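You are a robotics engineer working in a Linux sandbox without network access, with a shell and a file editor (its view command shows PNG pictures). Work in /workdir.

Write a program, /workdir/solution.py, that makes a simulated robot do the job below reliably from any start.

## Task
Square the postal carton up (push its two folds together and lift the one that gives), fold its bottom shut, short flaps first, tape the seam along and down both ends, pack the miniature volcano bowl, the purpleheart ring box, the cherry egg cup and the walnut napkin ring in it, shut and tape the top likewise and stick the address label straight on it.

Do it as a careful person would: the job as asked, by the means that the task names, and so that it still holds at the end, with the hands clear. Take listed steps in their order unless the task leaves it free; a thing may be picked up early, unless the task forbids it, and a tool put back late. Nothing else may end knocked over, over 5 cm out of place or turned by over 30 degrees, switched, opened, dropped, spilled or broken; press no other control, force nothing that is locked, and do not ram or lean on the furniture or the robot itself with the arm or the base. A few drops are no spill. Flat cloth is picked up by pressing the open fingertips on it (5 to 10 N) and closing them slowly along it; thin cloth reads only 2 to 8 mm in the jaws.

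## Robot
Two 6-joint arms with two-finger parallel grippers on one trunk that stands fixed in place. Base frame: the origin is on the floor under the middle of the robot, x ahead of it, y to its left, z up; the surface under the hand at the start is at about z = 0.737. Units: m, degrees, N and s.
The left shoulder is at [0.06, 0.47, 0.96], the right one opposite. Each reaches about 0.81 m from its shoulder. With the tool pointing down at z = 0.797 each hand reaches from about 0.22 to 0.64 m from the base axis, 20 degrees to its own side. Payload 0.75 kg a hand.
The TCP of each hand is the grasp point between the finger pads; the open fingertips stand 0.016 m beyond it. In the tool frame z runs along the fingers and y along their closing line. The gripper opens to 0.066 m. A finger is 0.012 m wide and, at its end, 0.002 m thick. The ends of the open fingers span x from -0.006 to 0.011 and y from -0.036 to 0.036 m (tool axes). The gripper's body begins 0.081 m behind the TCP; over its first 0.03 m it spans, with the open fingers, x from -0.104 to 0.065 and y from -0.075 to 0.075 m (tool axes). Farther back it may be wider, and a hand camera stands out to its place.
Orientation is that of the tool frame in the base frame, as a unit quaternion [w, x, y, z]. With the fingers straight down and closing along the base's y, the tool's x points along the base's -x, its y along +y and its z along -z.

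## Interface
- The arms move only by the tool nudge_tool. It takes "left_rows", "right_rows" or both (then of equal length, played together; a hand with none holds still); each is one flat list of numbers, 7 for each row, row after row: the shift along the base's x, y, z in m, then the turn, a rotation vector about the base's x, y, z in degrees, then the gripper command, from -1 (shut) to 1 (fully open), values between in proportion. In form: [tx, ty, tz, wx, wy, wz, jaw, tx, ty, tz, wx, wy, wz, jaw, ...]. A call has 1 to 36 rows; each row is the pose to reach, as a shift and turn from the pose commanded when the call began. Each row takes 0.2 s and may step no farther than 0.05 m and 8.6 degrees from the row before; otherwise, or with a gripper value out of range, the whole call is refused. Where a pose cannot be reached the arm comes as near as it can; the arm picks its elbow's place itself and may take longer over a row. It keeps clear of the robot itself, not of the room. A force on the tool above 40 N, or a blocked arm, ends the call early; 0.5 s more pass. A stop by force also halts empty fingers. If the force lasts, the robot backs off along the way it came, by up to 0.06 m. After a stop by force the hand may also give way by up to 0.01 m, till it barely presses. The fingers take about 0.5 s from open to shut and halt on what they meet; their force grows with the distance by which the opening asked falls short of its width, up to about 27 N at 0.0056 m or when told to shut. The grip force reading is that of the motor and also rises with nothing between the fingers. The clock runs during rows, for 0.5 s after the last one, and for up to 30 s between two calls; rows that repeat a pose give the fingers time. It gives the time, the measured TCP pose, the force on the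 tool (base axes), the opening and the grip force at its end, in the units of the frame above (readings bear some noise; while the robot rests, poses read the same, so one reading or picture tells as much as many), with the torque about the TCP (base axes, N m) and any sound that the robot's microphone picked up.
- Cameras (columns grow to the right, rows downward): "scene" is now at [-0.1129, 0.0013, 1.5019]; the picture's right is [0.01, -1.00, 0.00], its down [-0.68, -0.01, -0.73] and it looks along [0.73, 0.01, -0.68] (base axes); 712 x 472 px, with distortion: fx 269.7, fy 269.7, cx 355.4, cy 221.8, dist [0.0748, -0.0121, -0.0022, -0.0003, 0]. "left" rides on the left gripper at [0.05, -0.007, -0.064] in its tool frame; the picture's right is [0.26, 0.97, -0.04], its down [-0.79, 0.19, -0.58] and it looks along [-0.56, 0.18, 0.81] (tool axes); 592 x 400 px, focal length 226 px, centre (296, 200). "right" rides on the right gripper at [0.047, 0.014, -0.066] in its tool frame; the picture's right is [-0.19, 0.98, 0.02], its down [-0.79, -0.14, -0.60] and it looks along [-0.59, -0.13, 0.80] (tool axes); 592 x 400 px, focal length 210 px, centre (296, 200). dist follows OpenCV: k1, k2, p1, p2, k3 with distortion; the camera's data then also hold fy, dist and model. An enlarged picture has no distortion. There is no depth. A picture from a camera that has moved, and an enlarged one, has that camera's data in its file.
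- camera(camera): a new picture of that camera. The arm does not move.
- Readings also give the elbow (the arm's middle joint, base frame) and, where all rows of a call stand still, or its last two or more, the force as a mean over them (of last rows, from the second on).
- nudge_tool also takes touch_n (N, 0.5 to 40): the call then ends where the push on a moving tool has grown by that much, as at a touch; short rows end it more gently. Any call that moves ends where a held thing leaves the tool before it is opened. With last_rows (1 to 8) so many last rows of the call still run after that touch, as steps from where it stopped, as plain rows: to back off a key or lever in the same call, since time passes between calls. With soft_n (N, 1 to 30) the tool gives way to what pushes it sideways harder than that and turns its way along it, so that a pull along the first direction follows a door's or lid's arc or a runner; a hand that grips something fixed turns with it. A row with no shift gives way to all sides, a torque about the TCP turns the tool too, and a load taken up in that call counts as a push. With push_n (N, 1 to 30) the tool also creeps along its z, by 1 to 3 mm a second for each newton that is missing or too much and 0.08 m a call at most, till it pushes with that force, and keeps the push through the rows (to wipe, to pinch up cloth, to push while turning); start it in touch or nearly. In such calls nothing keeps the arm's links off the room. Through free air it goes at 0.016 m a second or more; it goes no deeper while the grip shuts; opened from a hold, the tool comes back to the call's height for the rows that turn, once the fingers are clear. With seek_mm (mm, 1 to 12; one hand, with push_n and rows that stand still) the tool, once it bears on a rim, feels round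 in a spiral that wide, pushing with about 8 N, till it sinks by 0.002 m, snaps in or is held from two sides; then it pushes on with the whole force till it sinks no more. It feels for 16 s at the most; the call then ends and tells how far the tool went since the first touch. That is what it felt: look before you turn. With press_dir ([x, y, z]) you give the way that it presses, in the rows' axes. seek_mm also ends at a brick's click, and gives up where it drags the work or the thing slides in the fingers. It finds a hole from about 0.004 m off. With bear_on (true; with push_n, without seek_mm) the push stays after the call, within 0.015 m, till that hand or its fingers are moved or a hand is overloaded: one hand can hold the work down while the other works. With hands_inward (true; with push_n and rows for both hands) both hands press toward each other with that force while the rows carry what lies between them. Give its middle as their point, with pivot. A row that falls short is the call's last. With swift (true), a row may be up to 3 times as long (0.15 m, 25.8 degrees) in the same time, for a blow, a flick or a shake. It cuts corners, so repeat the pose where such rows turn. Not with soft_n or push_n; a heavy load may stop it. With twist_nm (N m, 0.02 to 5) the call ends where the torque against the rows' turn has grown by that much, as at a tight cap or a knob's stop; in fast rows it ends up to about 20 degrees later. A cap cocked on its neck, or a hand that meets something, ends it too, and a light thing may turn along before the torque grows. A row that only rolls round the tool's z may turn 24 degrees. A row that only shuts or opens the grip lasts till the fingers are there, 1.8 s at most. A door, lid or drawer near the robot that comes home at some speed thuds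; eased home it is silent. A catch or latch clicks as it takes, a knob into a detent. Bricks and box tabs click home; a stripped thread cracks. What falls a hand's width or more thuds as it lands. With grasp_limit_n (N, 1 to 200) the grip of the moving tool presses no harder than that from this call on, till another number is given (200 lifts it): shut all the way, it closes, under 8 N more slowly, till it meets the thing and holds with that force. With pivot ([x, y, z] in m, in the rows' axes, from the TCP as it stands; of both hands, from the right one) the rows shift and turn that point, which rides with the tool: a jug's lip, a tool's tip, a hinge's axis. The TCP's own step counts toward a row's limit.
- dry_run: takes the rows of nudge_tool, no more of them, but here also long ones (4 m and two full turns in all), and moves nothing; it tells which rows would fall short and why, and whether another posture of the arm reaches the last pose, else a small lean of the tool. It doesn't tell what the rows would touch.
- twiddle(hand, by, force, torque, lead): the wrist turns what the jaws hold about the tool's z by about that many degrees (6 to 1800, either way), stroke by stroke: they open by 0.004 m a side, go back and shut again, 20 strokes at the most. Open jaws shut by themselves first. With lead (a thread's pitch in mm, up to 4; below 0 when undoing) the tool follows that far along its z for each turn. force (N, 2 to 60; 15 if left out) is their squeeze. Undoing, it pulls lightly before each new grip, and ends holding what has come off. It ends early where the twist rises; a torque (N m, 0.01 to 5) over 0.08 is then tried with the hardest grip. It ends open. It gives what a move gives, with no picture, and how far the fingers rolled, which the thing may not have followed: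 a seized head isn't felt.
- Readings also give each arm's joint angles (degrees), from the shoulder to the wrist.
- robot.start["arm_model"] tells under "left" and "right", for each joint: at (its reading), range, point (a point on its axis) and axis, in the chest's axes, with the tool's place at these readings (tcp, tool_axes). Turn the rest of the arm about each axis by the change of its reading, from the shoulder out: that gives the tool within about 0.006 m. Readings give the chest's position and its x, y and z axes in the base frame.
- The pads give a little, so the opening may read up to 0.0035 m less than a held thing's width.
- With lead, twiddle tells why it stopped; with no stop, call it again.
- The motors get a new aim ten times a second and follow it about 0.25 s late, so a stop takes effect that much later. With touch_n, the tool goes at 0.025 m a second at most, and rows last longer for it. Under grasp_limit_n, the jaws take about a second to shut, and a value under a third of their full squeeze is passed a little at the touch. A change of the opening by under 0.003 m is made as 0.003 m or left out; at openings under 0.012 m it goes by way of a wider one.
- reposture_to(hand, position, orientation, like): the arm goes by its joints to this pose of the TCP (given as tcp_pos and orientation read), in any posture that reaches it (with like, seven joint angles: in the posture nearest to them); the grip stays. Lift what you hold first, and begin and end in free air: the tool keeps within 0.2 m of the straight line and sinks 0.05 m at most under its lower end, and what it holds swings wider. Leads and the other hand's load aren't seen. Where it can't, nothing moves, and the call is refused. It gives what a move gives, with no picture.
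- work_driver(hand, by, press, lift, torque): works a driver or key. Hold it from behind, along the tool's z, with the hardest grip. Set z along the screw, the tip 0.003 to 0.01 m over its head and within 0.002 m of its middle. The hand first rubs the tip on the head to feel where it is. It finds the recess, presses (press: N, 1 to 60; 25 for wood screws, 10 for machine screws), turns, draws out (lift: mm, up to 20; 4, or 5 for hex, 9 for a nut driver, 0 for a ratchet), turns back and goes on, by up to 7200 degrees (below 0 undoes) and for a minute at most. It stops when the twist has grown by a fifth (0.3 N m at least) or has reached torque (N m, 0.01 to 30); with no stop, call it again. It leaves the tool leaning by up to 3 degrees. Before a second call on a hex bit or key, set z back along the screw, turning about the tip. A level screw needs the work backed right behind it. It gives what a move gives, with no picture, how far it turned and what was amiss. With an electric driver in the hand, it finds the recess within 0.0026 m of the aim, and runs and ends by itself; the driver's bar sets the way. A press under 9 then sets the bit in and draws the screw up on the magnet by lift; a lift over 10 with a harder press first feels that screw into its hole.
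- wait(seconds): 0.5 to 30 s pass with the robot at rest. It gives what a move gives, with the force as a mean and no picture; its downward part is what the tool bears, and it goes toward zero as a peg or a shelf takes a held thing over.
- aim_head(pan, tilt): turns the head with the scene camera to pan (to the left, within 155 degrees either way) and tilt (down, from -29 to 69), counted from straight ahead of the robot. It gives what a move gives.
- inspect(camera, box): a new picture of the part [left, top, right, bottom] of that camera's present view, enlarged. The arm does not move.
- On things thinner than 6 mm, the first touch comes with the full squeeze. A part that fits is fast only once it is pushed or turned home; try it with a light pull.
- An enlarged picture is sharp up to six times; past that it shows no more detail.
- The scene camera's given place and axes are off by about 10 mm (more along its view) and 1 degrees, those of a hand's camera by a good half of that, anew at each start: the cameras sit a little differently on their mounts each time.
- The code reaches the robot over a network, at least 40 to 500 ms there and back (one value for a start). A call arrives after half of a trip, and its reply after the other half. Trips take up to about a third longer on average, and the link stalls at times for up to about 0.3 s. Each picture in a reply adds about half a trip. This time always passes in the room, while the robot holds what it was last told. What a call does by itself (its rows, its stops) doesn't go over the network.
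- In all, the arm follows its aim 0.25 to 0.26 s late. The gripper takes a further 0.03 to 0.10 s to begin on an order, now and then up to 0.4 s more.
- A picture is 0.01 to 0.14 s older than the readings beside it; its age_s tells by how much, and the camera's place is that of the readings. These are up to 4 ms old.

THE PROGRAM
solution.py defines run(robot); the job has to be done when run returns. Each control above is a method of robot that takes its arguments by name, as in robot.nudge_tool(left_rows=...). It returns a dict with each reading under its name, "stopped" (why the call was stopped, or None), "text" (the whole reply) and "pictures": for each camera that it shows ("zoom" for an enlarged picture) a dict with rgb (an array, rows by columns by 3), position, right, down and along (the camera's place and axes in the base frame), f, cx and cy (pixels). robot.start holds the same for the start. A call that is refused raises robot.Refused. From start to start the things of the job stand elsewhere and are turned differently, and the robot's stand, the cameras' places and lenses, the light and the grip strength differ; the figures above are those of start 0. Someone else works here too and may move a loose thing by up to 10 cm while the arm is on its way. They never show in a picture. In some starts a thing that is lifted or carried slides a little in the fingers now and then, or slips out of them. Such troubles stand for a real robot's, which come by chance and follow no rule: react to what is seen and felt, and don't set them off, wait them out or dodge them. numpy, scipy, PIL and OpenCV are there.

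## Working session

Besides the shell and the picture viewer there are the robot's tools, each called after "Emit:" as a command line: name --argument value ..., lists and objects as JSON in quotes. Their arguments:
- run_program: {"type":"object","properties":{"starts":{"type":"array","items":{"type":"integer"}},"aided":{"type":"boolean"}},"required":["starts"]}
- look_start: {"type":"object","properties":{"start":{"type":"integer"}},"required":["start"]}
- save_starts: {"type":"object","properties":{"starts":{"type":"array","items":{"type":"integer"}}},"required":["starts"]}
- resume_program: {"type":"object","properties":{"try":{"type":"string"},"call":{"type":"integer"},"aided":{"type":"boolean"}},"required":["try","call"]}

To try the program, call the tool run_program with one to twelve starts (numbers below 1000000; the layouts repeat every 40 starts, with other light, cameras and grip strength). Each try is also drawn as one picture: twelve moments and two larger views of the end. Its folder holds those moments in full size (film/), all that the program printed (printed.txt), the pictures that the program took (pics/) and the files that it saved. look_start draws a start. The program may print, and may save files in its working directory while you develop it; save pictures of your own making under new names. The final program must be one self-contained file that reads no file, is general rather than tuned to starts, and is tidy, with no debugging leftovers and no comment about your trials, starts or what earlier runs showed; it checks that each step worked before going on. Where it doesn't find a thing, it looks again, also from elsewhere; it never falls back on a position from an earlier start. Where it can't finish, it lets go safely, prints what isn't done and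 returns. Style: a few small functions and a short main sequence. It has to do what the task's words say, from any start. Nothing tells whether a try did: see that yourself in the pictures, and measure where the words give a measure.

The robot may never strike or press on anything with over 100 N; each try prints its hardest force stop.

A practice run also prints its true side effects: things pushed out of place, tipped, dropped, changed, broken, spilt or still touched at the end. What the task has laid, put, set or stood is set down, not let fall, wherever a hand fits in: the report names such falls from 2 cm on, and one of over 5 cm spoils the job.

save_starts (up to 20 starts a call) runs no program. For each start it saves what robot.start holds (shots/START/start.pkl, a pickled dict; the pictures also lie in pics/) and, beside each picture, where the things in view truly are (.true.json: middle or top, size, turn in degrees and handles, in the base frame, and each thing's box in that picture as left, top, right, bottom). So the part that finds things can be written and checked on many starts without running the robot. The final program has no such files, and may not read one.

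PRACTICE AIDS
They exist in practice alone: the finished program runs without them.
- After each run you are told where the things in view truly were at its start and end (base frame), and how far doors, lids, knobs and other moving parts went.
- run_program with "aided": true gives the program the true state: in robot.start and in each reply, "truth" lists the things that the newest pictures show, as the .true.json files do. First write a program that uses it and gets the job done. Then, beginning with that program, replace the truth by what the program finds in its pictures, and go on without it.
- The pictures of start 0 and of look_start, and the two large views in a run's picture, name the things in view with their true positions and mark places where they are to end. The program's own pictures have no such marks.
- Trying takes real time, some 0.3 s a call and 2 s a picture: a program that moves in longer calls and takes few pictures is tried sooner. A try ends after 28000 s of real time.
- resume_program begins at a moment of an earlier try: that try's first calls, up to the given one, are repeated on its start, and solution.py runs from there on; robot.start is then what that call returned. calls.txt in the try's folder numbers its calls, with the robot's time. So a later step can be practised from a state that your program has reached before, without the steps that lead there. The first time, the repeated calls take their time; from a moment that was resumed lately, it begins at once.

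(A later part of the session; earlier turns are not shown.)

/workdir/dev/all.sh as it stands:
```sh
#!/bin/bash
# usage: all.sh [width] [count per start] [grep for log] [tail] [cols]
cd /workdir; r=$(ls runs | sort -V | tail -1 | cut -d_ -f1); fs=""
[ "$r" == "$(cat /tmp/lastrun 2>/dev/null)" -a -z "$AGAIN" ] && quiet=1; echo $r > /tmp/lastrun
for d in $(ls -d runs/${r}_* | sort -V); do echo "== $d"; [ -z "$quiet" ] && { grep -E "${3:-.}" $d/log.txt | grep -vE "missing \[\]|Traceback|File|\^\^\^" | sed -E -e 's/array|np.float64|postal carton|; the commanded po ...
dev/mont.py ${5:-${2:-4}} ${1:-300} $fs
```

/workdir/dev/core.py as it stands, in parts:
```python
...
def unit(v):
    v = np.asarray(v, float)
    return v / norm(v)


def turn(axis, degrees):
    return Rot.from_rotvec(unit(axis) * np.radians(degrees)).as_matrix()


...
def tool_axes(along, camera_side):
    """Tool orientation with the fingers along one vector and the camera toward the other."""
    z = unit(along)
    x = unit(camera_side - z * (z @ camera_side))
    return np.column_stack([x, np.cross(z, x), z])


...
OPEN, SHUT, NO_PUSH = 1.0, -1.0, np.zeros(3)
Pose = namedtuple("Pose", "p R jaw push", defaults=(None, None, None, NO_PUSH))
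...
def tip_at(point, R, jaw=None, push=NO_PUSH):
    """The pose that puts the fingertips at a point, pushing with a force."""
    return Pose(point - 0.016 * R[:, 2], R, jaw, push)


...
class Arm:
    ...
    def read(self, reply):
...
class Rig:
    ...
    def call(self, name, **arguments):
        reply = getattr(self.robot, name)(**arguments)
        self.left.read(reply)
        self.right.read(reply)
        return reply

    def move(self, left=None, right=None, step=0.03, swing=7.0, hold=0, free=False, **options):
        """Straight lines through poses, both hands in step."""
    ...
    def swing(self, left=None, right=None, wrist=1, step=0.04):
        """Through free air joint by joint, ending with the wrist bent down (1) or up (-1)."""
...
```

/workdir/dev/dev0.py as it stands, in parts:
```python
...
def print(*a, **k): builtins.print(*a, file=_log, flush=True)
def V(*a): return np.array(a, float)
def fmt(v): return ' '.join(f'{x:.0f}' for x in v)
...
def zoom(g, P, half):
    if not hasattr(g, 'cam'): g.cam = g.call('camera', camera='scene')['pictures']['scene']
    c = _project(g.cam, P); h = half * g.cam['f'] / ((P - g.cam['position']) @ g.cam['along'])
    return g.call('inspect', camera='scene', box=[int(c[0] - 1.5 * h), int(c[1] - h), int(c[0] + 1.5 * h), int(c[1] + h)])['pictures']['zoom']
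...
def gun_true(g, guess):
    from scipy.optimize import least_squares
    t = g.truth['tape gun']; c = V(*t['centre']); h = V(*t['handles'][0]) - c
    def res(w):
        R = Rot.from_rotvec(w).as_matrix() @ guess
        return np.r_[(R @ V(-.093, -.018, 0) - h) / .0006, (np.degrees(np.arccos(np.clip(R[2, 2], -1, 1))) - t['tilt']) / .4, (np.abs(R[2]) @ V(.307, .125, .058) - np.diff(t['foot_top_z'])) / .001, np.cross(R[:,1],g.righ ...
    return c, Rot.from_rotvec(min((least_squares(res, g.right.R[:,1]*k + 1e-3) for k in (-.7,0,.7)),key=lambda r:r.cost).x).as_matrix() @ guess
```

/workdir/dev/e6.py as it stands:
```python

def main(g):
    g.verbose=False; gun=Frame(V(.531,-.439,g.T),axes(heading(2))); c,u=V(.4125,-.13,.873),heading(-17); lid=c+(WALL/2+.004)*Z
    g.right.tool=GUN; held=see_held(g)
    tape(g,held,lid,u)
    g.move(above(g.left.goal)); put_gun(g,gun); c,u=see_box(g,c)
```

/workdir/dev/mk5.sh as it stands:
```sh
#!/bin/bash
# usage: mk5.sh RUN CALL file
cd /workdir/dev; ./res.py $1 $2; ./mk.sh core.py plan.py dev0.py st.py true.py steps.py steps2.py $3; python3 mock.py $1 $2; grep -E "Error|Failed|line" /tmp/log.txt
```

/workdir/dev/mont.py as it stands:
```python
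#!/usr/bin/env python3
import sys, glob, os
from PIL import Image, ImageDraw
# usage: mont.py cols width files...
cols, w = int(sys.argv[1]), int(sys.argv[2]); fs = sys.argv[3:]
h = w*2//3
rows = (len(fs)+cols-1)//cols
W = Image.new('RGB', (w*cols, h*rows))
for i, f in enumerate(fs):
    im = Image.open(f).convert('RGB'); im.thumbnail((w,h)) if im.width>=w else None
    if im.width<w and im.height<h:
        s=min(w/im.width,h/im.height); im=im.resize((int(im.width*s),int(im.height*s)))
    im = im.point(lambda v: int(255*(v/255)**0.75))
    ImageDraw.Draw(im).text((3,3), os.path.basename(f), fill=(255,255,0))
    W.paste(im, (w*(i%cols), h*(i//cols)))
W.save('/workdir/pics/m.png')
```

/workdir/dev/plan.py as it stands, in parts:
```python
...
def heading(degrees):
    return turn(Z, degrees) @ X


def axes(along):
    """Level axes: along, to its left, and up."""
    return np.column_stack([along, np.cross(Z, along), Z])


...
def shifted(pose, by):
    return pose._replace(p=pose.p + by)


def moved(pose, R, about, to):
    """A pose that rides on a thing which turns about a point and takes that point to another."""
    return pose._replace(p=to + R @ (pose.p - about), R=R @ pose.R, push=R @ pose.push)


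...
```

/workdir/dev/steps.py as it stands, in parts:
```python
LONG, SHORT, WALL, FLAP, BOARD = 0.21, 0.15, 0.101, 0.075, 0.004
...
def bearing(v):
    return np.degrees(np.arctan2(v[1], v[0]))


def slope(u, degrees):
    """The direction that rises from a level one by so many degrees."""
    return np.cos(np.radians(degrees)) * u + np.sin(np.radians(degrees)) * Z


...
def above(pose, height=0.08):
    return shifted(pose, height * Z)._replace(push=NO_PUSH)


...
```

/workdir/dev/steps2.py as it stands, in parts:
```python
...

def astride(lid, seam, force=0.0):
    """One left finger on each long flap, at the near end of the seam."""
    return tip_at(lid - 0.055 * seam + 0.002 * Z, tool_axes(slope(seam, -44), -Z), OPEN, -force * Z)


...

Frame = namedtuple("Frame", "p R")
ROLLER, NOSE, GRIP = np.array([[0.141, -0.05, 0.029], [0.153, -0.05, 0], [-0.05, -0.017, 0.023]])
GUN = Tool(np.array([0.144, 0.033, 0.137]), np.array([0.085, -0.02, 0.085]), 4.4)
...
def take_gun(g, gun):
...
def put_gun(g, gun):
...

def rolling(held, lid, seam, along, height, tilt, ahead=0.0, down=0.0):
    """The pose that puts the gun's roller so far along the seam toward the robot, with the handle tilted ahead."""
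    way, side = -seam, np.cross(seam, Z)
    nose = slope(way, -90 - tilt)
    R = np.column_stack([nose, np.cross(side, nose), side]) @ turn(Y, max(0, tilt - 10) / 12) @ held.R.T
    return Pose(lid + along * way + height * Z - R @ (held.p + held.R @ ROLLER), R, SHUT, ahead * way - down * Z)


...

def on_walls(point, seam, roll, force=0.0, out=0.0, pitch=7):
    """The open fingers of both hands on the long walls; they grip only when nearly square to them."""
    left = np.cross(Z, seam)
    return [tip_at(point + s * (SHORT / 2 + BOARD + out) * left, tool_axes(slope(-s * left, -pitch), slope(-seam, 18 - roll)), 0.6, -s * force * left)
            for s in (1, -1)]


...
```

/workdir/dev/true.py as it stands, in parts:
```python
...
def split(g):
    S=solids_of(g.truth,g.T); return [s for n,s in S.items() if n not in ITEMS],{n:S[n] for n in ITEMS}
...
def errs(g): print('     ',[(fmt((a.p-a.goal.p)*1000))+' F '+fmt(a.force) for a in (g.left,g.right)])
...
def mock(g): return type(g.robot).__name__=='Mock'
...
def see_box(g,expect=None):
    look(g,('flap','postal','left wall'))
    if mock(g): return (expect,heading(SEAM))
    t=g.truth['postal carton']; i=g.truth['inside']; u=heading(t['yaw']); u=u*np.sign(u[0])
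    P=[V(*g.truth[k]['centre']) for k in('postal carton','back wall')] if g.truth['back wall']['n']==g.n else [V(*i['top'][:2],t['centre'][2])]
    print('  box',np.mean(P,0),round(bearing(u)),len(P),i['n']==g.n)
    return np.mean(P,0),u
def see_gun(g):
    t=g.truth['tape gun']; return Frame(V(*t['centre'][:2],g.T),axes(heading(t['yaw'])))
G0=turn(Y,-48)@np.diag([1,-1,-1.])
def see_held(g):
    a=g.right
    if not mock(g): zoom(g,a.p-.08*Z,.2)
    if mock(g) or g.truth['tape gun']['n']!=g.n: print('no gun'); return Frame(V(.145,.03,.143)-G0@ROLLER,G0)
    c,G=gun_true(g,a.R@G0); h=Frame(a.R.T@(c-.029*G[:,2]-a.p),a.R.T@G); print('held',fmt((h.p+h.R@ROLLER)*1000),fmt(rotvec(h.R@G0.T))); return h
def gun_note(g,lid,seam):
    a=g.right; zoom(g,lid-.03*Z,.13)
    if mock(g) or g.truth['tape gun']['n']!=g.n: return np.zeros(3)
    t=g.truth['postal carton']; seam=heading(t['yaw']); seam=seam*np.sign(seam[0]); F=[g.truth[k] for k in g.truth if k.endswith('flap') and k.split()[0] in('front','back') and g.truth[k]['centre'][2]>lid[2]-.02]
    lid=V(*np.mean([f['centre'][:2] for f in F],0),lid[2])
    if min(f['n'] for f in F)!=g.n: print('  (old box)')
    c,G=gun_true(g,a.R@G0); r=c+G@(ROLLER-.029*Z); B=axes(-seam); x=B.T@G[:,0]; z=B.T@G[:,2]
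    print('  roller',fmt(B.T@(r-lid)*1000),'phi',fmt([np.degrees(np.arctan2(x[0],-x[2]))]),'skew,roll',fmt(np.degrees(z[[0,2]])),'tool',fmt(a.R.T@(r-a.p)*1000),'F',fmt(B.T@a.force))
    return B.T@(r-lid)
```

Emit:
resume_program --try "065_start23" --call 89 --aided true

```text
start 23: the program ran to its end; ended at 224 s after 44 calls; force stops 0; side effects: pk carton back bottom is still touched; pk carton front bottom is still touched; pk gun is still touched; picture: runs/071_start23/film.png
truly, at the start (base frame, m): postal carton middle [0.464, -0.086, 0.748], turned -92.0 degrees; miniature volcano bowl middle [0.308, 0.203, 0.757], turned 6.0 degrees; postal carton inside top [0.42, -0.085, 0.825], turned -92.0 degrees; purpleheart ring box middle [0.367, 0.11, 0.767], turned -79.0 degrees; cherry egg cup middle [0.395, 0.184, 0.767], turned 90.0 degrees; walnut napkin ring middle [0.436, 0.104, 0.762], turned -62.0 degrees; address label middle [0.56, 0.132, 0.821], turned -82.0 degrees; jaw screw middle [0.415, 0.323, 0.78], turned 167.0 degrees; jaw screw middle [0.37, 0.333, 0.78], turned 167.0 degrees; red hex key middle [0.557, 0.29, 0.803], turned -103.0 degrees; jaw screw middle [0.459, 0.313, 0.78], turned 167.0 degrees; postal carton front bottom flap middle [0.376, -0.083, 0.748], turned to 0.0 degrees (shut 90.0, open 0.0); postal carton left bottom flap middle [0.381, -0.053, 0.754], turned to 0.0 degrees (shut 90.0, open 0.0); postal carton back bottom flap middle [0.37, -0.233, 0.757], turned to 0.0 degrees (shut 90.0, open 0.0); jaw screw middle [0.504, 0.302, 0.78], turned 167.0 degrees; screw rack middle [0.459, 0.313, 0.765], turned -103.0 degrees
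truly, at the end (base frame, m): postal carton middle [0.437, -0.057, 0.873], turned 163.0 degrees; miniature volcano bowl middle [0.308, 0.203, 0.757], turned 6.0 degrees; postal carton inside top [0.415, -0.131, 0.917], turned 163.0 degrees; purpleheart ring box middle [0.367, 0.11, 0.767], turned -79.0 degrees; address label middle [0.56, 0.132, 0.821], turned -82.0 degrees; postal carton right bottom flap middle [0.347, -0.111, 0.919], turned to 90.8 degrees (shut 90.0, open 0.0); postal carton back bottom flap middle [0.399, -0.166, 0.923], turned to 90.3 degrees (shut 90.0, open 0.0); postal carton right wall middle [0.31, -0.1, 0.873], turned to 88.2 degrees (shut 90.0, open 0.0); postal carton front bottom flap middle [0.426, -0.094, 0.923], turned to 90.3 degrees (shut 90.0, open 0.0); red tape gun middle [0.459, -0.153, 1.102], turned -33.0 degrees; postal carton back wall middle [0.389, -0.203, 0.873], turned to 91.8 degrees (shut 90.0, open 0.0); postal carton left bottom flap middle [0.479, -0.149, 0.919], turned to 90.5 degrees (shut 90.0, open 0.0); postal carton right top flap middle [0.31, -0.099, 0.788], turned to 0.0 degrees (shut 90.0, open 0.0); postal carton back top flap middle [0.389, -0.203, 0.784], turned to 0.5 degrees (shut 90.0, open 0.0); postal carton left wall middle [0.515, -0.161, 0.873], turned to 88.2 degrees (shut 90.0, open 0.0); label feeder middle [0.585, 0.135, 0.784], turned -82.0 degrees
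truly, parts that move: postal carton front bottom flap turns from 90 (shut) to 0 (open) degrees: 0 at the start, 0 to 90.3 on the way, 90.3 at the end; postal carton left bottom flap turns from 90 (shut) to 0 (open) degrees: 0 at the start, 0 to 90.5 on the way, 90.5 at the end; postal carton back bottom flap turns from 90 (shut) to 0 (open) degrees: 0 at the start, 0 to 90.4 on the way, 90.3 at the end; postal carton right bottom flap turns from 90 (shut) to 0 (open) degrees: 90.7 at the start, 90.7 to 90.8 on the way, 90.8 at the end; postal carton right wall turns from 90 (shut) to 0 (open) degrees: 88.2 at the start, 88.2 to 88.2 on the way, 88.2 at the end; postal carton back wall turns from 90 (shut) to 0 (open) degrees: 91.8 at the start, 91.8 to 91.8 on the way, 91.8 at the end; postal carton right top flap turns from 90 (shut) to 0 (open) degrees: 0 at the start, 0 to 0 on the way, 0 at the end; postal carton back top flap turns from 90 (shut) to 0 (open) degrees: 0.8 at the start, 0.5 to 0.8 on the way, 0.5 at the end
```

```bash
cd /workdir; dev/all.sh 450 4 . 4 4
```

```text
== runs/071_start23
held 144 35 135 -4 -1 -3
lat 0.021
 roller -68 14 10 phi -6 skew,roll 5 0 tool 138 29 132 F -4 -4 4
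 roller -40 12 11 phi -2 skew,roll 4 0 tool 137 30 133 F -5 -4 6
 roller -24 16 10 phi -3 skew,roll 3 1 tool 138 31 132 F -6 -5 4
 roller -5 16 10 phi -3 skew,roll 4 1 tool 138 30 132 F -5 -4 4
lat 0.016
 roller -67 9 10 phi -5 skew,roll 4 0 tool 138 30 132 F -5 -5 5
 roller -38 7 10 phi -2 skew,roll 5 0 tool 137 29 134 F -4 -3 3
 roller -23 8 10 phi -2 skew,roll 5 1 tool 137 31 132 F -6 -5 3
 roller -5 9 10 phi -3 skew,roll 5 0 tool 137 30 133 F -6 -5 4
lat 0.012
 ! 115 heard: rip]
 roller -69 7 10 phi -6 skew,roll 4 1 tool 140 29 130 F -5 -5 4
 roller -40 7 10 phi -2 skew,roll 5 1 tool 139 31 131 F -6 -5 4
 roller -24 7 10 phi -3 skew,roll 5 1 tool 138 31 131 F -5 -5 4
 roller -2 8 9 phi -3 skew,roll 5 2 tool 139 31 131 F -5 -4 4
lat 0.008
 ! 125 heard: rip]
 roller -65 2 10 phi -5 skew,roll 5 1 tool 141 31 129 F -5 -4 6
 roller -38 7 10 phi -2 skew,roll 5 2 tool 141 33 128 F -5 -5 3
 ! 129 heard: rip]
 roller -21 7 10 phi -2 skew,roll 5 2 tool 140 33 129 F -5 -5 6
 ! 131 heard: rip]
 roller -1 7 10 phi -2 skew,roll 5 2 tool 140 32 129 F -5 -5 4
```

```bash
cd /workdir/dev; cat > e8.py <<'E'

def main(g):
    g.verbose=False; c,seam=V(.4125,-.13,.873),heading(-17); lid=c+(WALL/2+.004)*Z; side=np.cross(seam,Z)
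    g.right.tool=GUN; held=see_held(g)
    def go(lat,*steps):
        g.move(right=[moved(rolling(held,lid+lat*side,seam,*s),turn(seam,-roll),lid,lid) for s in steps],step=.006)
    g.move(right=shifted(rolling(held, lid, seam, -0.1, 0.05, 6), 0.14 * side), step=0.02)
    g.move(right=rolling(held, lid, seam, -0.1, 0.03, 6), step=0.02,free=True)
    for lat,roll in ((.02,4),(-.012,3),(-.012,-5),(-.005,3),(0,3)):
        print('lat',lat,roll)
        go(lat,(-.105,.024,8)); go(lat,(-.105,.012,8,0,10),(-.1,.012,8,3.5,10)); gun_note(g,lid,seam)
        for s in (-.07,-.045,-.02):
            go(lat,(s,.012,5,3.5,10)); gun_note(g,lid,seam)
        go(lat,(-.02,.024,8)); g.call('camera',camera='left')
E
./mk5.sh 065_start23 89 e8.py
```

```text
/workdir/runs/065_start23 89
mock done
```

Emit:
resume_program --try "065_start23" --call 89 --aided true

```text
start 23: the program ran to its end; ended at 240 s after 59 calls; force stops 0; side effects: pk carton back bottom is still touched; pk carton front bottom is still touched; pk gun is still touched; picture: runs/072_start23/film.png
truly, at the start (base frame, m): postal carton middle [0.464, -0.086, 0.748], turned -92.0 degrees; miniature volcano bowl middle [0.308, 0.203, 0.757], turned 6.0 degrees; postal carton inside top [0.42, -0.085, 0.825], turned -92.0 degrees; purpleheart ring box middle [0.367, 0.11, 0.767], turned -79.0 degrees; cherry egg cup middle [0.395, 0.184, 0.767], turned 90.0 degrees; walnut napkin ring middle [0.436, 0.104, 0.762], turned -62.0 degrees; address label middle [0.56, 0.132, 0.821], turned -82.0 degrees; jaw screw middle [0.415, 0.323, 0.78], turned 167.0 degrees; jaw screw middle [0.37, 0.333, 0.78], turned 167.0 degrees; red hex key middle [0.557, 0.29, 0.803], turned -103.0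 degrees; jaw screw middle [0.459, 0.313, 0.78], turned 167.0 degrees; postal carton front bottom flap middle [0.376, -0.083, 0.748], turned to 0.0 degrees (shut 90.0, open 0.0); postal carton left bottom flap middle [0.381, -0.053, 0.754], turned to 0.0 degrees (shut 90.0, open 0.0); postal carton back bottom flap middle [0.37, -0.233, 0.757], turned to 0.0 degrees (shut 90.0, open 0.0); jaw screw middle [0.504, 0.302, 0.78], turned 167.0 degrees; screw rack middle [0.459, 0.313, 0.765], turned -103.0 degrees
truly, at the end (base frame, m): postal carton middle [0.424, -0.044, 0.873], turned 169.0 degrees; miniature volcano bowl middle [0.308, 0.203, 0.757], turned 6.0 degrees; postal carton inside top [0.409, -0.12, 0.917], turned 169.0 degrees; purpleheart ring box middle [0.367, 0.11, 0.767], turned -79.0 degrees; address label middle [0.56, 0.132, 0.821], turned -82.0 degrees; postal carton right bottom flap middle [0.339, -0.107, 0.919], turned to 90.7 degrees (shut 90.0, open 0.0); postal carton back bottom flap middle [0.397, -0.157, 0.923], turned to 90.4 degrees (shut 90.0, open 0.0); postal carton front bottom flap middle [0.417, -0.082, 0.923], turned to 90.3 degrees (shut 90.0, open 0.0); postal carton right wall middle [0.302, -0.098, 0.873], turned to 88.2 degrees (shut 90.0, open 0.0); red tape gun middle [0.467, -0.14, 1.102], turned -39.0 degrees; postal carton back wall middle [0.389, -0.194, 0.873], turned to 91.8 degrees (shut 90.0, open 0.0); postal carton left bottom flap middle [0.474, -0.132, 0.919], turned to 90.5 degrees (shut 90.0, open 0.0); postal carton right top flap middle [0.302, -0.098, 0.788], turned to 0.0 degrees (shut 90.0, open 0.0); postal carton left wall middle [0.511, -0.141, 0.873], turned to 88.2 degrees (shut 90.0, open 0.0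); postal carton back top flap middle [0.389, -0.194, 0.784], turned to 0.2 degrees (shut 90.0, open 0.0); label feeder middle [0.585, 0.135, 0.784], turned -82.0 degrees
truly, parts that move: postal carton front bottom flap turns from 90 (shut) to 0 (open) degrees: 0 at the start, 0 to 90.3 on the way, 90.3 at the end; postal carton left bottom flap turns from 90 (shut) to 0 (open) degrees: 0 at the start, 0 to 90.5 on the way, 90.5 at the end; postal carton back bottom flap turns from 90 (shut) to 0 (open) degrees: 0 at the start, 0 to 90.4 on the way, 90.4 at the end; postal carton right bottom flap turns from 90 (shut) to 0 (open) degrees: 90.7 at the start, 90.7 to 90.7 on the way, 90.7 at the end; postal carton right wall turns from 90 (shut) to 0 (open) degrees: 88.2 at the start, 88.2 to 88.2 on the way, 88.2 at the end; postal carton back wall turns from 90 (shut) to 0 (open) degrees: 91.8 at the start, 91.8 to 91.8 on the way, 91.8 at the end; postal carton right top flap turns from 90 (shut) to 0 (open) degrees: 0 at the start, 0 to 0 on the way, 0 at the end; postal carton back top flap turns from 90 (shut) to 0 (open) degrees: 0.8 at the start, -0.3 to 0.8 on the way, 0.2 at the end
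```

```bash
cd /workdir; dev/all.sh 450 4 . 4 4; dev/mont.py 3 592 $(ls runs/072*/pics/*left.png | head -5) $(ls runs/072*/pics/*zoom.png | tail -1)
```

```text
== runs/072_start23
held 144 35 135 -4 -1 -3
lat 0.02 4
 roller -108 24 7 phi -9 skew,roll 5 5 tool 140 22 132 F -8 -3 2
 roller -64 17 11 phi -7 skew,roll 4 6 tool 143 17 130 F -5 -4 6
 roller -46 20 11 phi -8 skew,roll 4 6 tool 143 16 130 F -6 -5 5
 roller -18 20 11 phi -7 skew,roll 4 6 tool 142 18 130 F -4 -5 5
lat -0.012 3
 ! 106 heard: rip]
 roller -118 -3 -2 phi -11 skew,roll 4 5 tool 143 14 133 F -11 -5 0
 ! 108 heard: rip]
 roller -105 17 8 phi -10 skew,roll 10 4 tool 141 13 133 F -13 -5 5
 ! 110 heard: rip]
 roller -53 6 11 phi -7 skew,roll 9 6 tool 145 17 128 F -7 -5 7
 ! 112 heard: rip]
 roller -27 4 11 phi -7 skew,roll 10 6 tool 145 17 129 F -6 -4 6
lat -0.012 -5
 ! 116 heard: snap]
 roller -119 16 -4 phi -11 skew,roll 10 -3 tool 141 14 133 F -12 -5 -2
 ! 119 heard: rip]
 roller -71 6 11 phi -7 skew,roll 9 -2 tool 145 16 129 F -5 -5 4
 ! 121 heard: rip]
 roller -48 5 11 phi -7 skew,roll 10 -2 tool 145 16 128 F -6 -4 5
 ! 123 heard: rip]
 roller -22 7 10 phi -6 skew,roll 10 -1 tool 147 17 125 F -5 -4 4
lat -0.005 3
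 ! 127 heard: snap]
 roller -117 26 -2 phi -10 skew,roll 10 6 tool 144 16 131 F -11 -5 2
 roller -103 23 8 phi -10 skew,roll 11 4 tool 143 13 134 F -11 -4 4
 roller -55 11 10 phi -7 skew,roll 10 5 tool 145 15 131 F -7 -4 6
 roller -28 8 11 phi -7 skew,roll 11 6 tool 145 16 130 F -5 -4 7
lat 0 3
 roller -119 29 -5 phi -10 skew,roll 10 5 tool 142 15 134 F -11 -5 0
 roller -88 21 11 phi -8 skew,roll 10 4 tool 141 22 134 F -7 -3 6
 roller -54 17 10 phi -7 skew,roll 9 5 tool 145 15 131 F -7 -4 8
 roller -28 13 11 phi -7 skew,roll 9 5 tool 145 16 131 F -6 -5 7
```

View /workdir/pics/m.png

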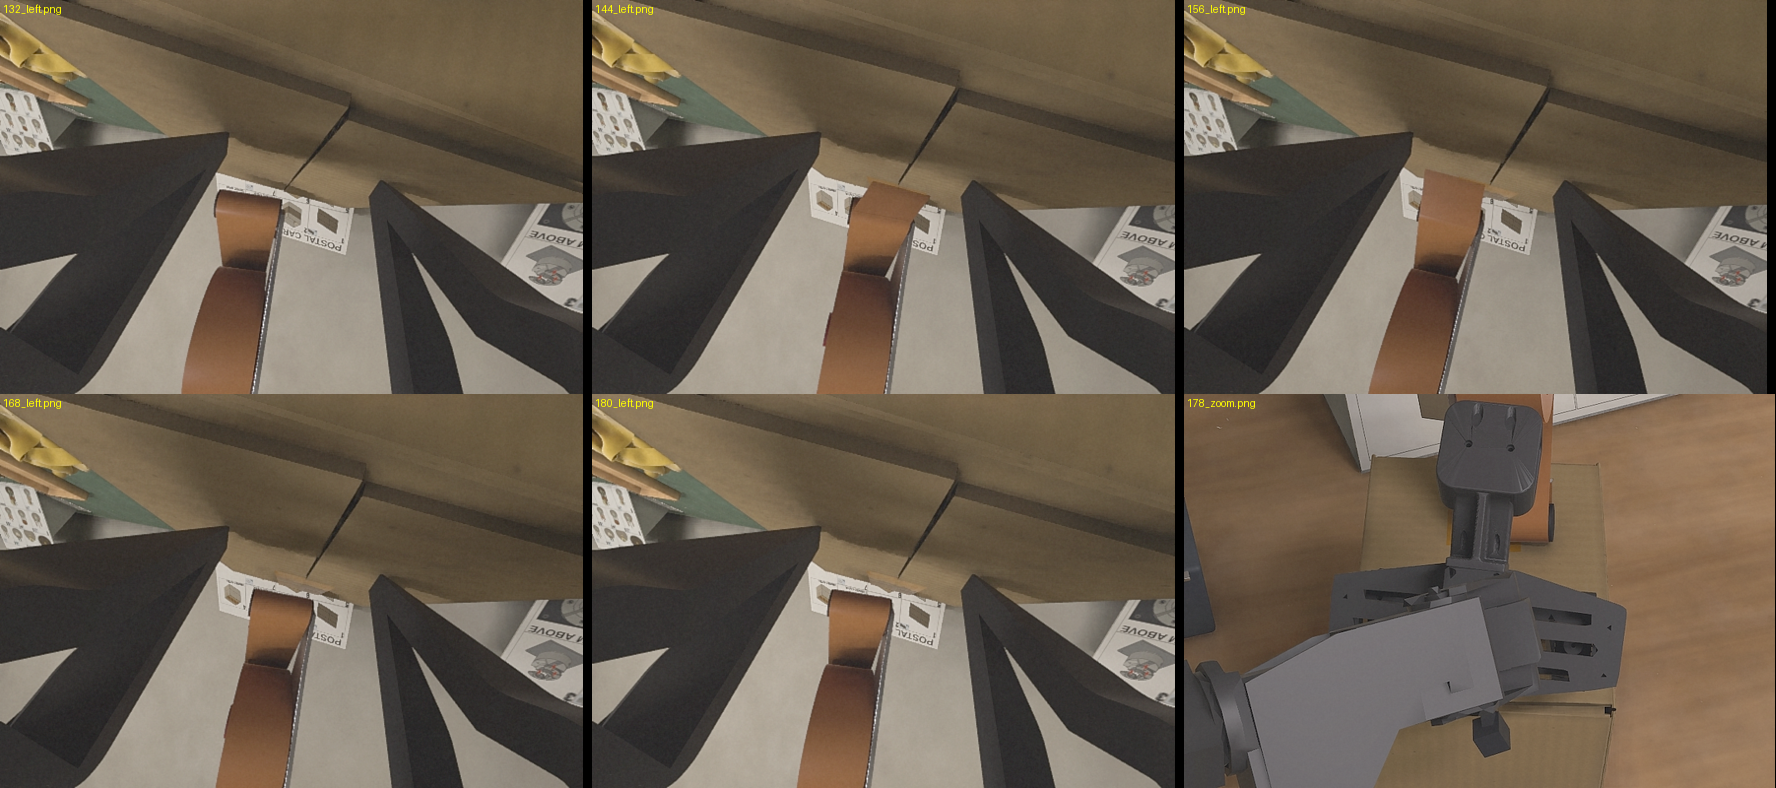

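```bash
cd /workdir/dev
python3 - <<'E'
s=open('steps2.py').read()
a=s.index("def astride"); b=s.index("Frame = namedtuple")
s=s[:a]+'''def on_lid(lid, seam, along, across, force=0.0):
    """Both left fingers on the shut flaps, so far toward the robot and to the right."""
    right = np.cross(seam, Z)
    return tip_at(lid - along * seam + across * right + 0.004 * Z, tool_axes(slope(right, -30), -Z), 0.6, -force * Z)


def hold_flaps(g, lid, seam):
    """Lay the left fingers across both long flaps, at the near end of the seam."""
    g.swing(above(on_lid(lid, seam, 0.065, 0.03), 0.085))
    g.move(above(on_lid(lid, seam, 0.065, 0.03), 0.06), free=True)
    g.move([above(on_lid(lid, seam, 0.065, 0.03, 3), 0.035), on_lid(lid, seam, 0.065, 0.014, 8), on_lid(lid, seam, 0.065, 0.014, 12)], step=0.008)


def hold_box(g, lid, seam):
    """Move the left fingers to the left flap, clear of the tape."""
    g.move([above(g.left.goal, 0.02), above(on_lid(lid, seam, 0.015, -0.056), 0.02)], step=0.015, free=True)
    g.move([on_lid(lid, seam, 0.015, -0.056), on_lid(lid, seam, 0.015, -0.056, 12)], step=0.008)


'''+s[b:]
a=s.index("def rolling"); b=s.index("def on_walls")
s=s[:a]+'''class Taping:
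    """Steers the roller of the held gun by sight. Places are (toward the robot, right, up) from the middle of the lid."""

    def __init__(self, g, held, lid, seam):
        self.g, self.held, self.lid, self.seam, self.fix = g, held, lid, seam, np.zeros(3)

    def pose(self, place, tilt, push=NO_PUSH):
        B = axes(-self.seam)
        R = B @ turn(Y, tilt) @ np.column_stack([-Z, -X, Y]) @ turn(Y, max(0, tilt - 10) / 12) @ self.held.R.T
        return Pose(self.lid + B @ (place + self.fix) - R @ (self.held.p + self.held.R @ ROLLER), R, SHUT, B @ push)

    def go(self, *steps, step=0.006):
        self.g.move(right=[self.pose(*s) for s in steps], step=step)

    def correct(self, place, normal=NO_PUSH, gain=1.0):
        """Look how far the roller is from a place, and allow for that from now on."""
        arm, B = self.g.right, axes(-self.seam)
        self.lid, self.seam, roller = see_roller(self.g, self.held, self.lid, self.seam)
        lag = (arm.p - arm.goal.p + (arm.R - arm.goal.R) @ GUN.tip) @ B
        miss = (roller - self.lid) @ axes(-self.seam) - place
        self.fix += gain * (normal * ((lag + miss) @ normal) - miss)
        print('    miss', fmt(miss * 1000), 'lag', fmt(lag * 1000), 'fix', fmt(self.fix * 1000))
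        return miss

    def set_on(self, place, tilt, normal, force):
        """Press the roller on the box at a place, with its middle on the seam."""
        for _ in range(3):
            self.go((place + 0.012 * normal, tilt), step=0.015)
            if norm(self.correct(place + 0.012 * normal)) < 0.004:
                break
        for _ in range(3):
            self.go((place + 0.008 * normal, tilt), (place, tilt), (place, tilt, -force * normal))
            if abs(self.correct(place, normal)[1]) < 0.004:
                break
            self.g.move(right=shifted(self.g.right.goal, axes(-self.seam) @ normal * 0.012)._replace(push=NO_PUSH))

    def roll(self, start, end, tilt, normal, force, stride):
        push = force * (0.3 * unit(end - start) - normal)
        for place in np.linspace(start, end, int(np.ceil(norm(end - start) / stride)) + 1)[1:]:
            self.g.move(right=[self.g.right.goal._replace(push=axes(-self.seam) @ push), self.pose(place, tilt, push)], step=0.005)
            self.correct(place, normal, 0.7)


def tape(g, held, lid, seam):
    """Roll tape up the far end, along the seam and down the near end, and cut it there."""
    def at(along, height):
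        return np.array([along, 0, height])
    t, end = Taping(g, held, lid, seam), LONG / 2 + BOARD + 0.012
    t.go((at(-0.14, 0.01) + 0.14 * Y, 6), (at(-0.145, -0.02), 6), step=0.02)
    t.set_on(at(-end, -0.06), 6, -X, 4.5)
    t.roll(at(-end, -0.06), at(-end, -0.006), 6, -X, 4.5, 0.02)
    t.go((at(-end - 0.01, 0), 6), (at(-end - 0.01, 0.024), 6))
    t.set_on(at(-0.1, 0.012), 6, Z, 9)
    t.roll(at(-0.1, 0.012), at(0, 0.012), 3, Z, 9, 0.026)
    hold_box(g, t.lid, t.seam); errs(g)
    t.correct(at(0, 0.012), Z)
    t.roll(at(0, 0.012), at(0.102, 0.012), 6, Z, 9, 0.035)
    t.go((at(0.102, 0.024), 15), (at(0.105, 0.026), 62), (at(end + 0.012, 0.024), 62), step=0.012)
    t.set_on(at(end, -0.01), 62, X, 6)
    t.roll(at(end, -0.01), at(end, -0.06), 62, X, 6, 0.02)
    t.go((at(end, -0.06), 40, -5 * X)); t.correct(at(end, -0.06), X, 0)
    t.go((at(end, -0.06), 25, -4 * X)); t.correct(at(end, -0.06), X, 0)
    t.go((at(0.16, -0.05), 25), (at(0.16, 0.08), 25), step=0.015)


'''+s[b:]
open('steps2.py','w').write(s)
s=open('true.py').read()
s=s[:s.index("def gun_note")]+'''def see_roller(g,held,lid,seam):
    a=g.right; zoom(g,lid+.035*Z,.16)
    if mock(g): return lid,seam,a.p+a.R@(held.p+held.R@ROLLER)
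    t=g.truth['postal carton']; seam=heading(t['yaw']); seam=seam*np.sign(seam[0]); F=[g.truth[k] for k in g.truth if k.endswith('flap') and k.split()[0] in('front','back') and g.truth[k]['centre'][2]>lid[2]-.02 and g.truth[k]['n']==g.n]
    if len(F)!=2 or g.truth['tape gun']['n']!=g.n: print('  (old)',len(F))
    else: lid=V(*np.mean([f['centre'][:2] for f in F],0),lid[2])
    c,G=gun_true(g,a.R@G0); r=c+G@(ROLLER-.029*Z); B=axes(-seam); x=B.T@G[:,0]; z=B.T@G[:,2]
    _log.write(f"{g.n} roller {fmt(B.T@(r-lid)*1000)} ang {fmt([np.degrees(np.arctan2(x[0],-x[2])),*np.degrees(z[[0,2]])])} box {fmt(lid[:2]*1000)} {bearing(seam):.0f} {fmt([f['now'] for f in F])}")
    return lid,seam,r
'''
open('true.py','w').write(s)
open('e6.py','w').write('''
def main(g):
    g.verbose=False; gun=see_gun(g); c,u=see_box(g,V(.41,-.13,.873)); lid=c+(WALL/2+.004)*Z
    hold_flaps(g,lid,u); errs(g); c,u=see_box(g,c); lid=c+(WALL/2+.002)*Z
    take_gun(g,gun); held=see_held(g)
    tape(g,held,lid,u)
    g.move(above(g.left.goal)); put_gun(g,gun); c,u=see_box(g,c)
''')
E
sed -i "s/\\\\]@ T \/ T\/g'/\\\\]@ T \/ T\/g' -e 's\/ ! [0-9]* heard: \\\\([a-z, ]*\\\\)\\\\]@\/<\\\\1> \/g'/" all.sh; grep -o "sed -e 's/\\\\]@.*" all.sh | cut -c1-120; ./mk5.sh 064_start23 73 e6.py
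```

```text
sed -e 's/\]@ T / T/g' -e 's/ ! [0-9]* heard: \([a-z, ]*\)\]@/<\1> /g' | tr '@' '\n' | cut -c1-200; tail -4 $d/printed.t
/workdir/runs/064_start23 73
mock done
```

Emit:
resume_program --try "064_start23" --call 73 --aided true

```text
start 23: the program ran to its end; ended at 271 s after 91 calls; force stops 0; side effects: none; picture: runs/073_start23/film.png
truly, at the start (base frame, m): postal carton middle [0.464, -0.086, 0.748], turned -92.0 degrees; miniature volcano bowl middle [0.308, 0.203, 0.757], turned 6.0 degrees; postal carton inside top [0.42, -0.085, 0.825], turned -92.0 degrees; purpleheart ring box middle [0.367, 0.11, 0.767], turned -79.0 degrees; cherry egg cup middle [0.395, 0.184, 0.767], turned 90.0 degrees; walnut napkin ring middle [0.436, 0.104, 0.762], turned -62.0 degrees; address label middle [0.56, 0.132, 0.821], turned -82.0 degrees; jaw screw middle [0.415, 0.323, 0.78], turned 167.0 degrees; jaw screw middle [0.37, 0.333, 0.78], turned 167.0 degrees; red hex key middle [0.557, 0.29, 0.803], turned -103.0 degrees; jaw screw middle [0.459, 0.313, 0.78], turned 167.0 degrees; postal carton front bottom flap middle [0.376, -0.083, 0.748], turned to 0.0 degrees (shut 90.0, open 0.0); postal carton left bottom flap middle [0.381, -0.053, 0.754], turned to 0.0 degrees (shut 90.0, open 0.0); postal carton back bottom flap middle [0.37, -0.233, 0.757], turned to 0.0 degrees (shut 90.0, open 0.0); jaw screw middle [0.504, 0.302, 0.78], turned 167.0 degrees; screw rack middle [0.459, 0.313, 0.765], turned -103.0 degrees
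truly, at the end (base frame, m): postal carton middle [0.442, -0.059, 0.873], turned 165.0 degrees; miniature volcano bowl middle [0.308, 0.203, 0.757], turned 6.0 degrees; postal carton inside top [0.422, -0.133, 0.917], turned 165.0 degrees; purpleheart ring box middle [0.367, 0.11, 0.767], turned -79.0 degrees; cherry egg cup middle [0.395, 0.184, 0.767], turned 90.0 degrees; walnut napkin ring middle [0.436, 0.104, 0.762], turned -62.0 degrees; address label middle [0.56, 0.132, 0.821], turned -82.0 degrees; postal carton front bottom flap middle [0.432, -0.096, 0.923], turned to 90.3 degrees (shut 90.0, open 0.0); postal carton right bottom flap middle [0.353, -0.116, 0.919], turned to 90.7 degrees (shut 90.0, open 0.0); postal carton back bottom flap middle [0.408, -0.17, 0.923], turned to 90.3 degrees (shut 90.0, open 0.0); postal carton left bottom flap middle [0.486, -0.15, 0.919], turned to 90.8 degrees (shut 90.0, open 0.0); postal carton right wall middle [0.317, -0.105, 0.873], turned to 88.3 degrees (shut 90.0, open 0.0); postal carton left wall middle [0.523, -0.161, 0.873], turned to 88.3 degrees (shut 90.0, open 0.0); postal carton back wall middle [0.398, -0.206, 0.873], turned to 91.7 degrees (shut 90.0, open 0.0); postal carton front top flap middle [0.442, -0.061, 0.784], turned to 1.9 degrees (shut 90.0, open 0.0); postal carton right top flap middle [0.317, -0.105, 0.788], turned to 0.0 degrees (shut 90.0, open 0.0)
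truly, parts that move: postal carton front bottom flap turns from 90 (shut) to 0 (open) degrees: 0 at the start, 0 to 90.4 on the way, 90.3 at the end; postal carton left bottom flap turns from 90 (shut) to 0 (open) degrees: 0 at the start, 0 to 90.8 on the way, 90.8 at the end; postal carton back bottom flap turns from 90 (shut) to 0 (open) degrees: 0 at the start, 0 to 90.4 on the way, 90.3 at the end; postal carton back wall turns from 90 (shut) to 0 (open) degrees: 91.8 at the start, 91.6 to 91.8 on the way, 91.7 at the end; postal carton right bottom flap turns from 90 (shut) to 0 (open) degrees: 90.7 at the start, 90.6 to 90.8 on the way, 90.7 at the end; postal carton right wall turns from 90 (shut) to 0 (open) degrees: 88.2 at the start, 88.2 to 88.4 on the way, 88.3 at the end; postal carton front top flap turns from 90 (shut) to 0 (open) degrees: 0.4 at the start, 0.4 to 5.4 on the way, 1.9 at the end; postal carton back top flap turns from 90 (shut) to 0 (open) degrees: 0.9 at the start, 0.1 to 3.7 on the way, 3.7 at the end
```

```bash
cd /workdir; dev/all.sh 450 4 . 4 4; f=($(ls runs/073*/pics/*zoom.png)); n=${#f[@]}; dev/mont.py 4 450 ${f[1]} ${f[5]} ${f[10]} ${f[16]} ${f[n-9]} ${f[n-5]} ${f[n-3]} ${f[n-1]}
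```

```text
== runs/073_start23
 T 75 bbf:52 btf:1 fbf:52 ftf:0 lbf:90 lw:88 0.437, -0.057, 0.873] yaw 163.0 tilt 90 rbf:91
 box 0.4125 -0.13 0.873 ] -17 2 True
 -10 -1 -3 F -1 -1 12, -1 1 2 F 4 2 0 T79 bbf:90 btf:0 fbf:84 lbf:90 lw:88 0.437, -0.049, 0.873] yaw 163.0 tilt 90 rbf:91 rtf:0
 box 0.4115 -0.1215 0.8735] -17 2 True
gap 0.0231
held 141 37 138 -4 -1 -2
92 roller -144 -3 -55 ang -8 -0 0 box 412 -121 -18 84 90 miss -11 -3 5 lag -3 -1 -1 fix 11 3 -5
94 roller -133 -2 -59 ang -8 2 -1 box 412 -121 -18 84 90 miss 0 -2 1 lag -4 -2 0 fix 11 5 -6
96 roller -120 1 -62 ang -9 5 -0 box 412 -120 -18 84 90 miss 1 1 -2 lag 6 -3 -1 fix 17 3 -5
<rip> 98 roller -120 -2 -37 ang -10 6 -2 box 410 -120 -17 84 90 miss 1 -2 5 lag 5 -4 4 fix 20 5 -8
<rip> 100 roller -121 -1 -24 ang -11 5 -1 box 410 -120 -17 84 90 miss -0 -1 0 lag 3 -3 3 fix 22 6 -8
<rip> 102 roller -119 0 -5 ang -11 4 -2 box 409 -120 -17 84 90 miss 2 0 1 lag 2 -3 4 fix 24 6 -9
105 roller -85 2 21 ang -9 1 -1 box 412 -121 -17 84 90 miss 15 2 -3 lag -3 -2 0 fix 9 4 -6
107 roller -101 1 29 ang -9 3 -1 box 412 -121 -17 84 90 miss -1 1 5 lag -2 -0 6 fix 11 3 -10
109 roller -103 -0 21 ang -9 4 -1 box 412 -121 -17 84 90 miss -3 -0 -3 lag -5 -1 2 fix 13 4 -7
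<rip> 111 roller -96 -5 11 ang -9 1 -0 box 412 -126 -17 90 90 miss 4 -5 -1 lag -3 -3 2 fix 9 8 -6
114 roller -103 4 11 ang -9 3 -0 box 412 -126 -17 90 90 miss -3 4 -1 lag -5 -4 -0 fix 12 5 -6
<rip> 116 roller -54 -1 12 ang -3 4 1 box 412 -126 -17 90 90 miss 21 -1 -0 lag 15 -7 0 fix -2 5 -5
118 roller -47 -4 11 ang -3 5 0 box 412 -126 -17 90 90 miss 3 -4 -1 lag 12 -8 -0 fix -4 7 -5
<rip> 120 roller -24 -1 11 ang -3 5 -0 box 412 -126 -17 90 90 miss 1 -1 -1 lag 12 -7 -0 fix -5 8 -6
<rip> 122 roller 0 -1 11 ang -3 5 -0 box 412 -126 -17 90 90 miss 0 -1 -1 lag 11 -6 -0 fix -5 8 -6
 -2 1 -1 F 2 -3 17, -4 5 -1 F 6 2 6]
125 roller 0 -1 11 ang -3 5 -0 box 412 -126 -17 90 90 miss 0 -1 -1 lag 11 -6 -0 fix -6 9 -6
<rip> 127 roller 39 1 11 ang -5 5 -0 box 412 -126 -17 90 90 miss 5 1 -1 lag 14 -7 -0 fix -10 8 -6
<rip> 129 roller 69 2 11 ang -5 5 0 box 412 -126 -17 90 90 miss 1 2 -1 lag 13 -6 -0 fix -10 7 -6
<rip> 131 roller 103 0 11 ang -5 5 0 box 412 -125 -17 90 90 miss 1 0 -1 lag 13 -6 -0 fix -11 7 -6
134 roller 125 19 -17 ang -63 -1 1 box 412 -125 -17 90 90 miss -8 19 -7 lag 0 -1 4 fix -4 -12 0
136 roller 133 -1 -10 ang -63 -0 -0 box 412 -125 -17 90 90 miss 0 -1 -0 lag 1 -2 4 fix -4 -11 1
<rip> 138 roller 121 13 -13 ang -62 2 2 box 412 -126 -17 90 90 miss 0 13 -3 lag -7 2 10 fix -11 -24 4
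141 roller 120 -2 -17 ang -59 2 1 box 412 -126 -17 90 90 miss -1 -2 -7 lag -5 1 10 fix -16 -21 11
<rip> 143 roller 121 3 -32 ang -57 3 0 box 412 -126 -17 90 90 miss 0 3 -5 lag -1 2 5 fix -17 -23 15
<rip> 145 roller 121 -2 -45 ang -57 3 -0 box 412 -126 -17 90 90 miss -0 -2 -2 lag -0 1 5 fix -17 -22 16
147 roller 121 2 -60 ang -58 3 0 box 414 -127 -17 90 90 miss -0 2 -0 lag -1 1 4 fix -18 -23 16
<snap> 149 roller 123 -10 -47 ang -37 5 2 box 421 -128 -15 90 90 miss 2 -10 13 lag -12 -0 8 fix -18 -23 16
151 roller 131 -12 -42 ang -20 4 2 box 422 -126 -15 90 90 miss 10 -12 18 lag -1 -4 4 fix -18 -23 16
 0 -0 -5 F -1 0 -3, -1 -1 1 F -2 -0 10 T159 tape gun 0.521, -0.437, 0.775] yaw 5.0 tilt 0
 T 164 bbf:90 fbf:90 ftf:2 lbf:91 lw:88 0.442, -0.059, 0.873] yaw 165.0 tilt 90 rbf:91 rtf:0
 box 0.42 -0.1325 0.873 ] -15 2 True
```

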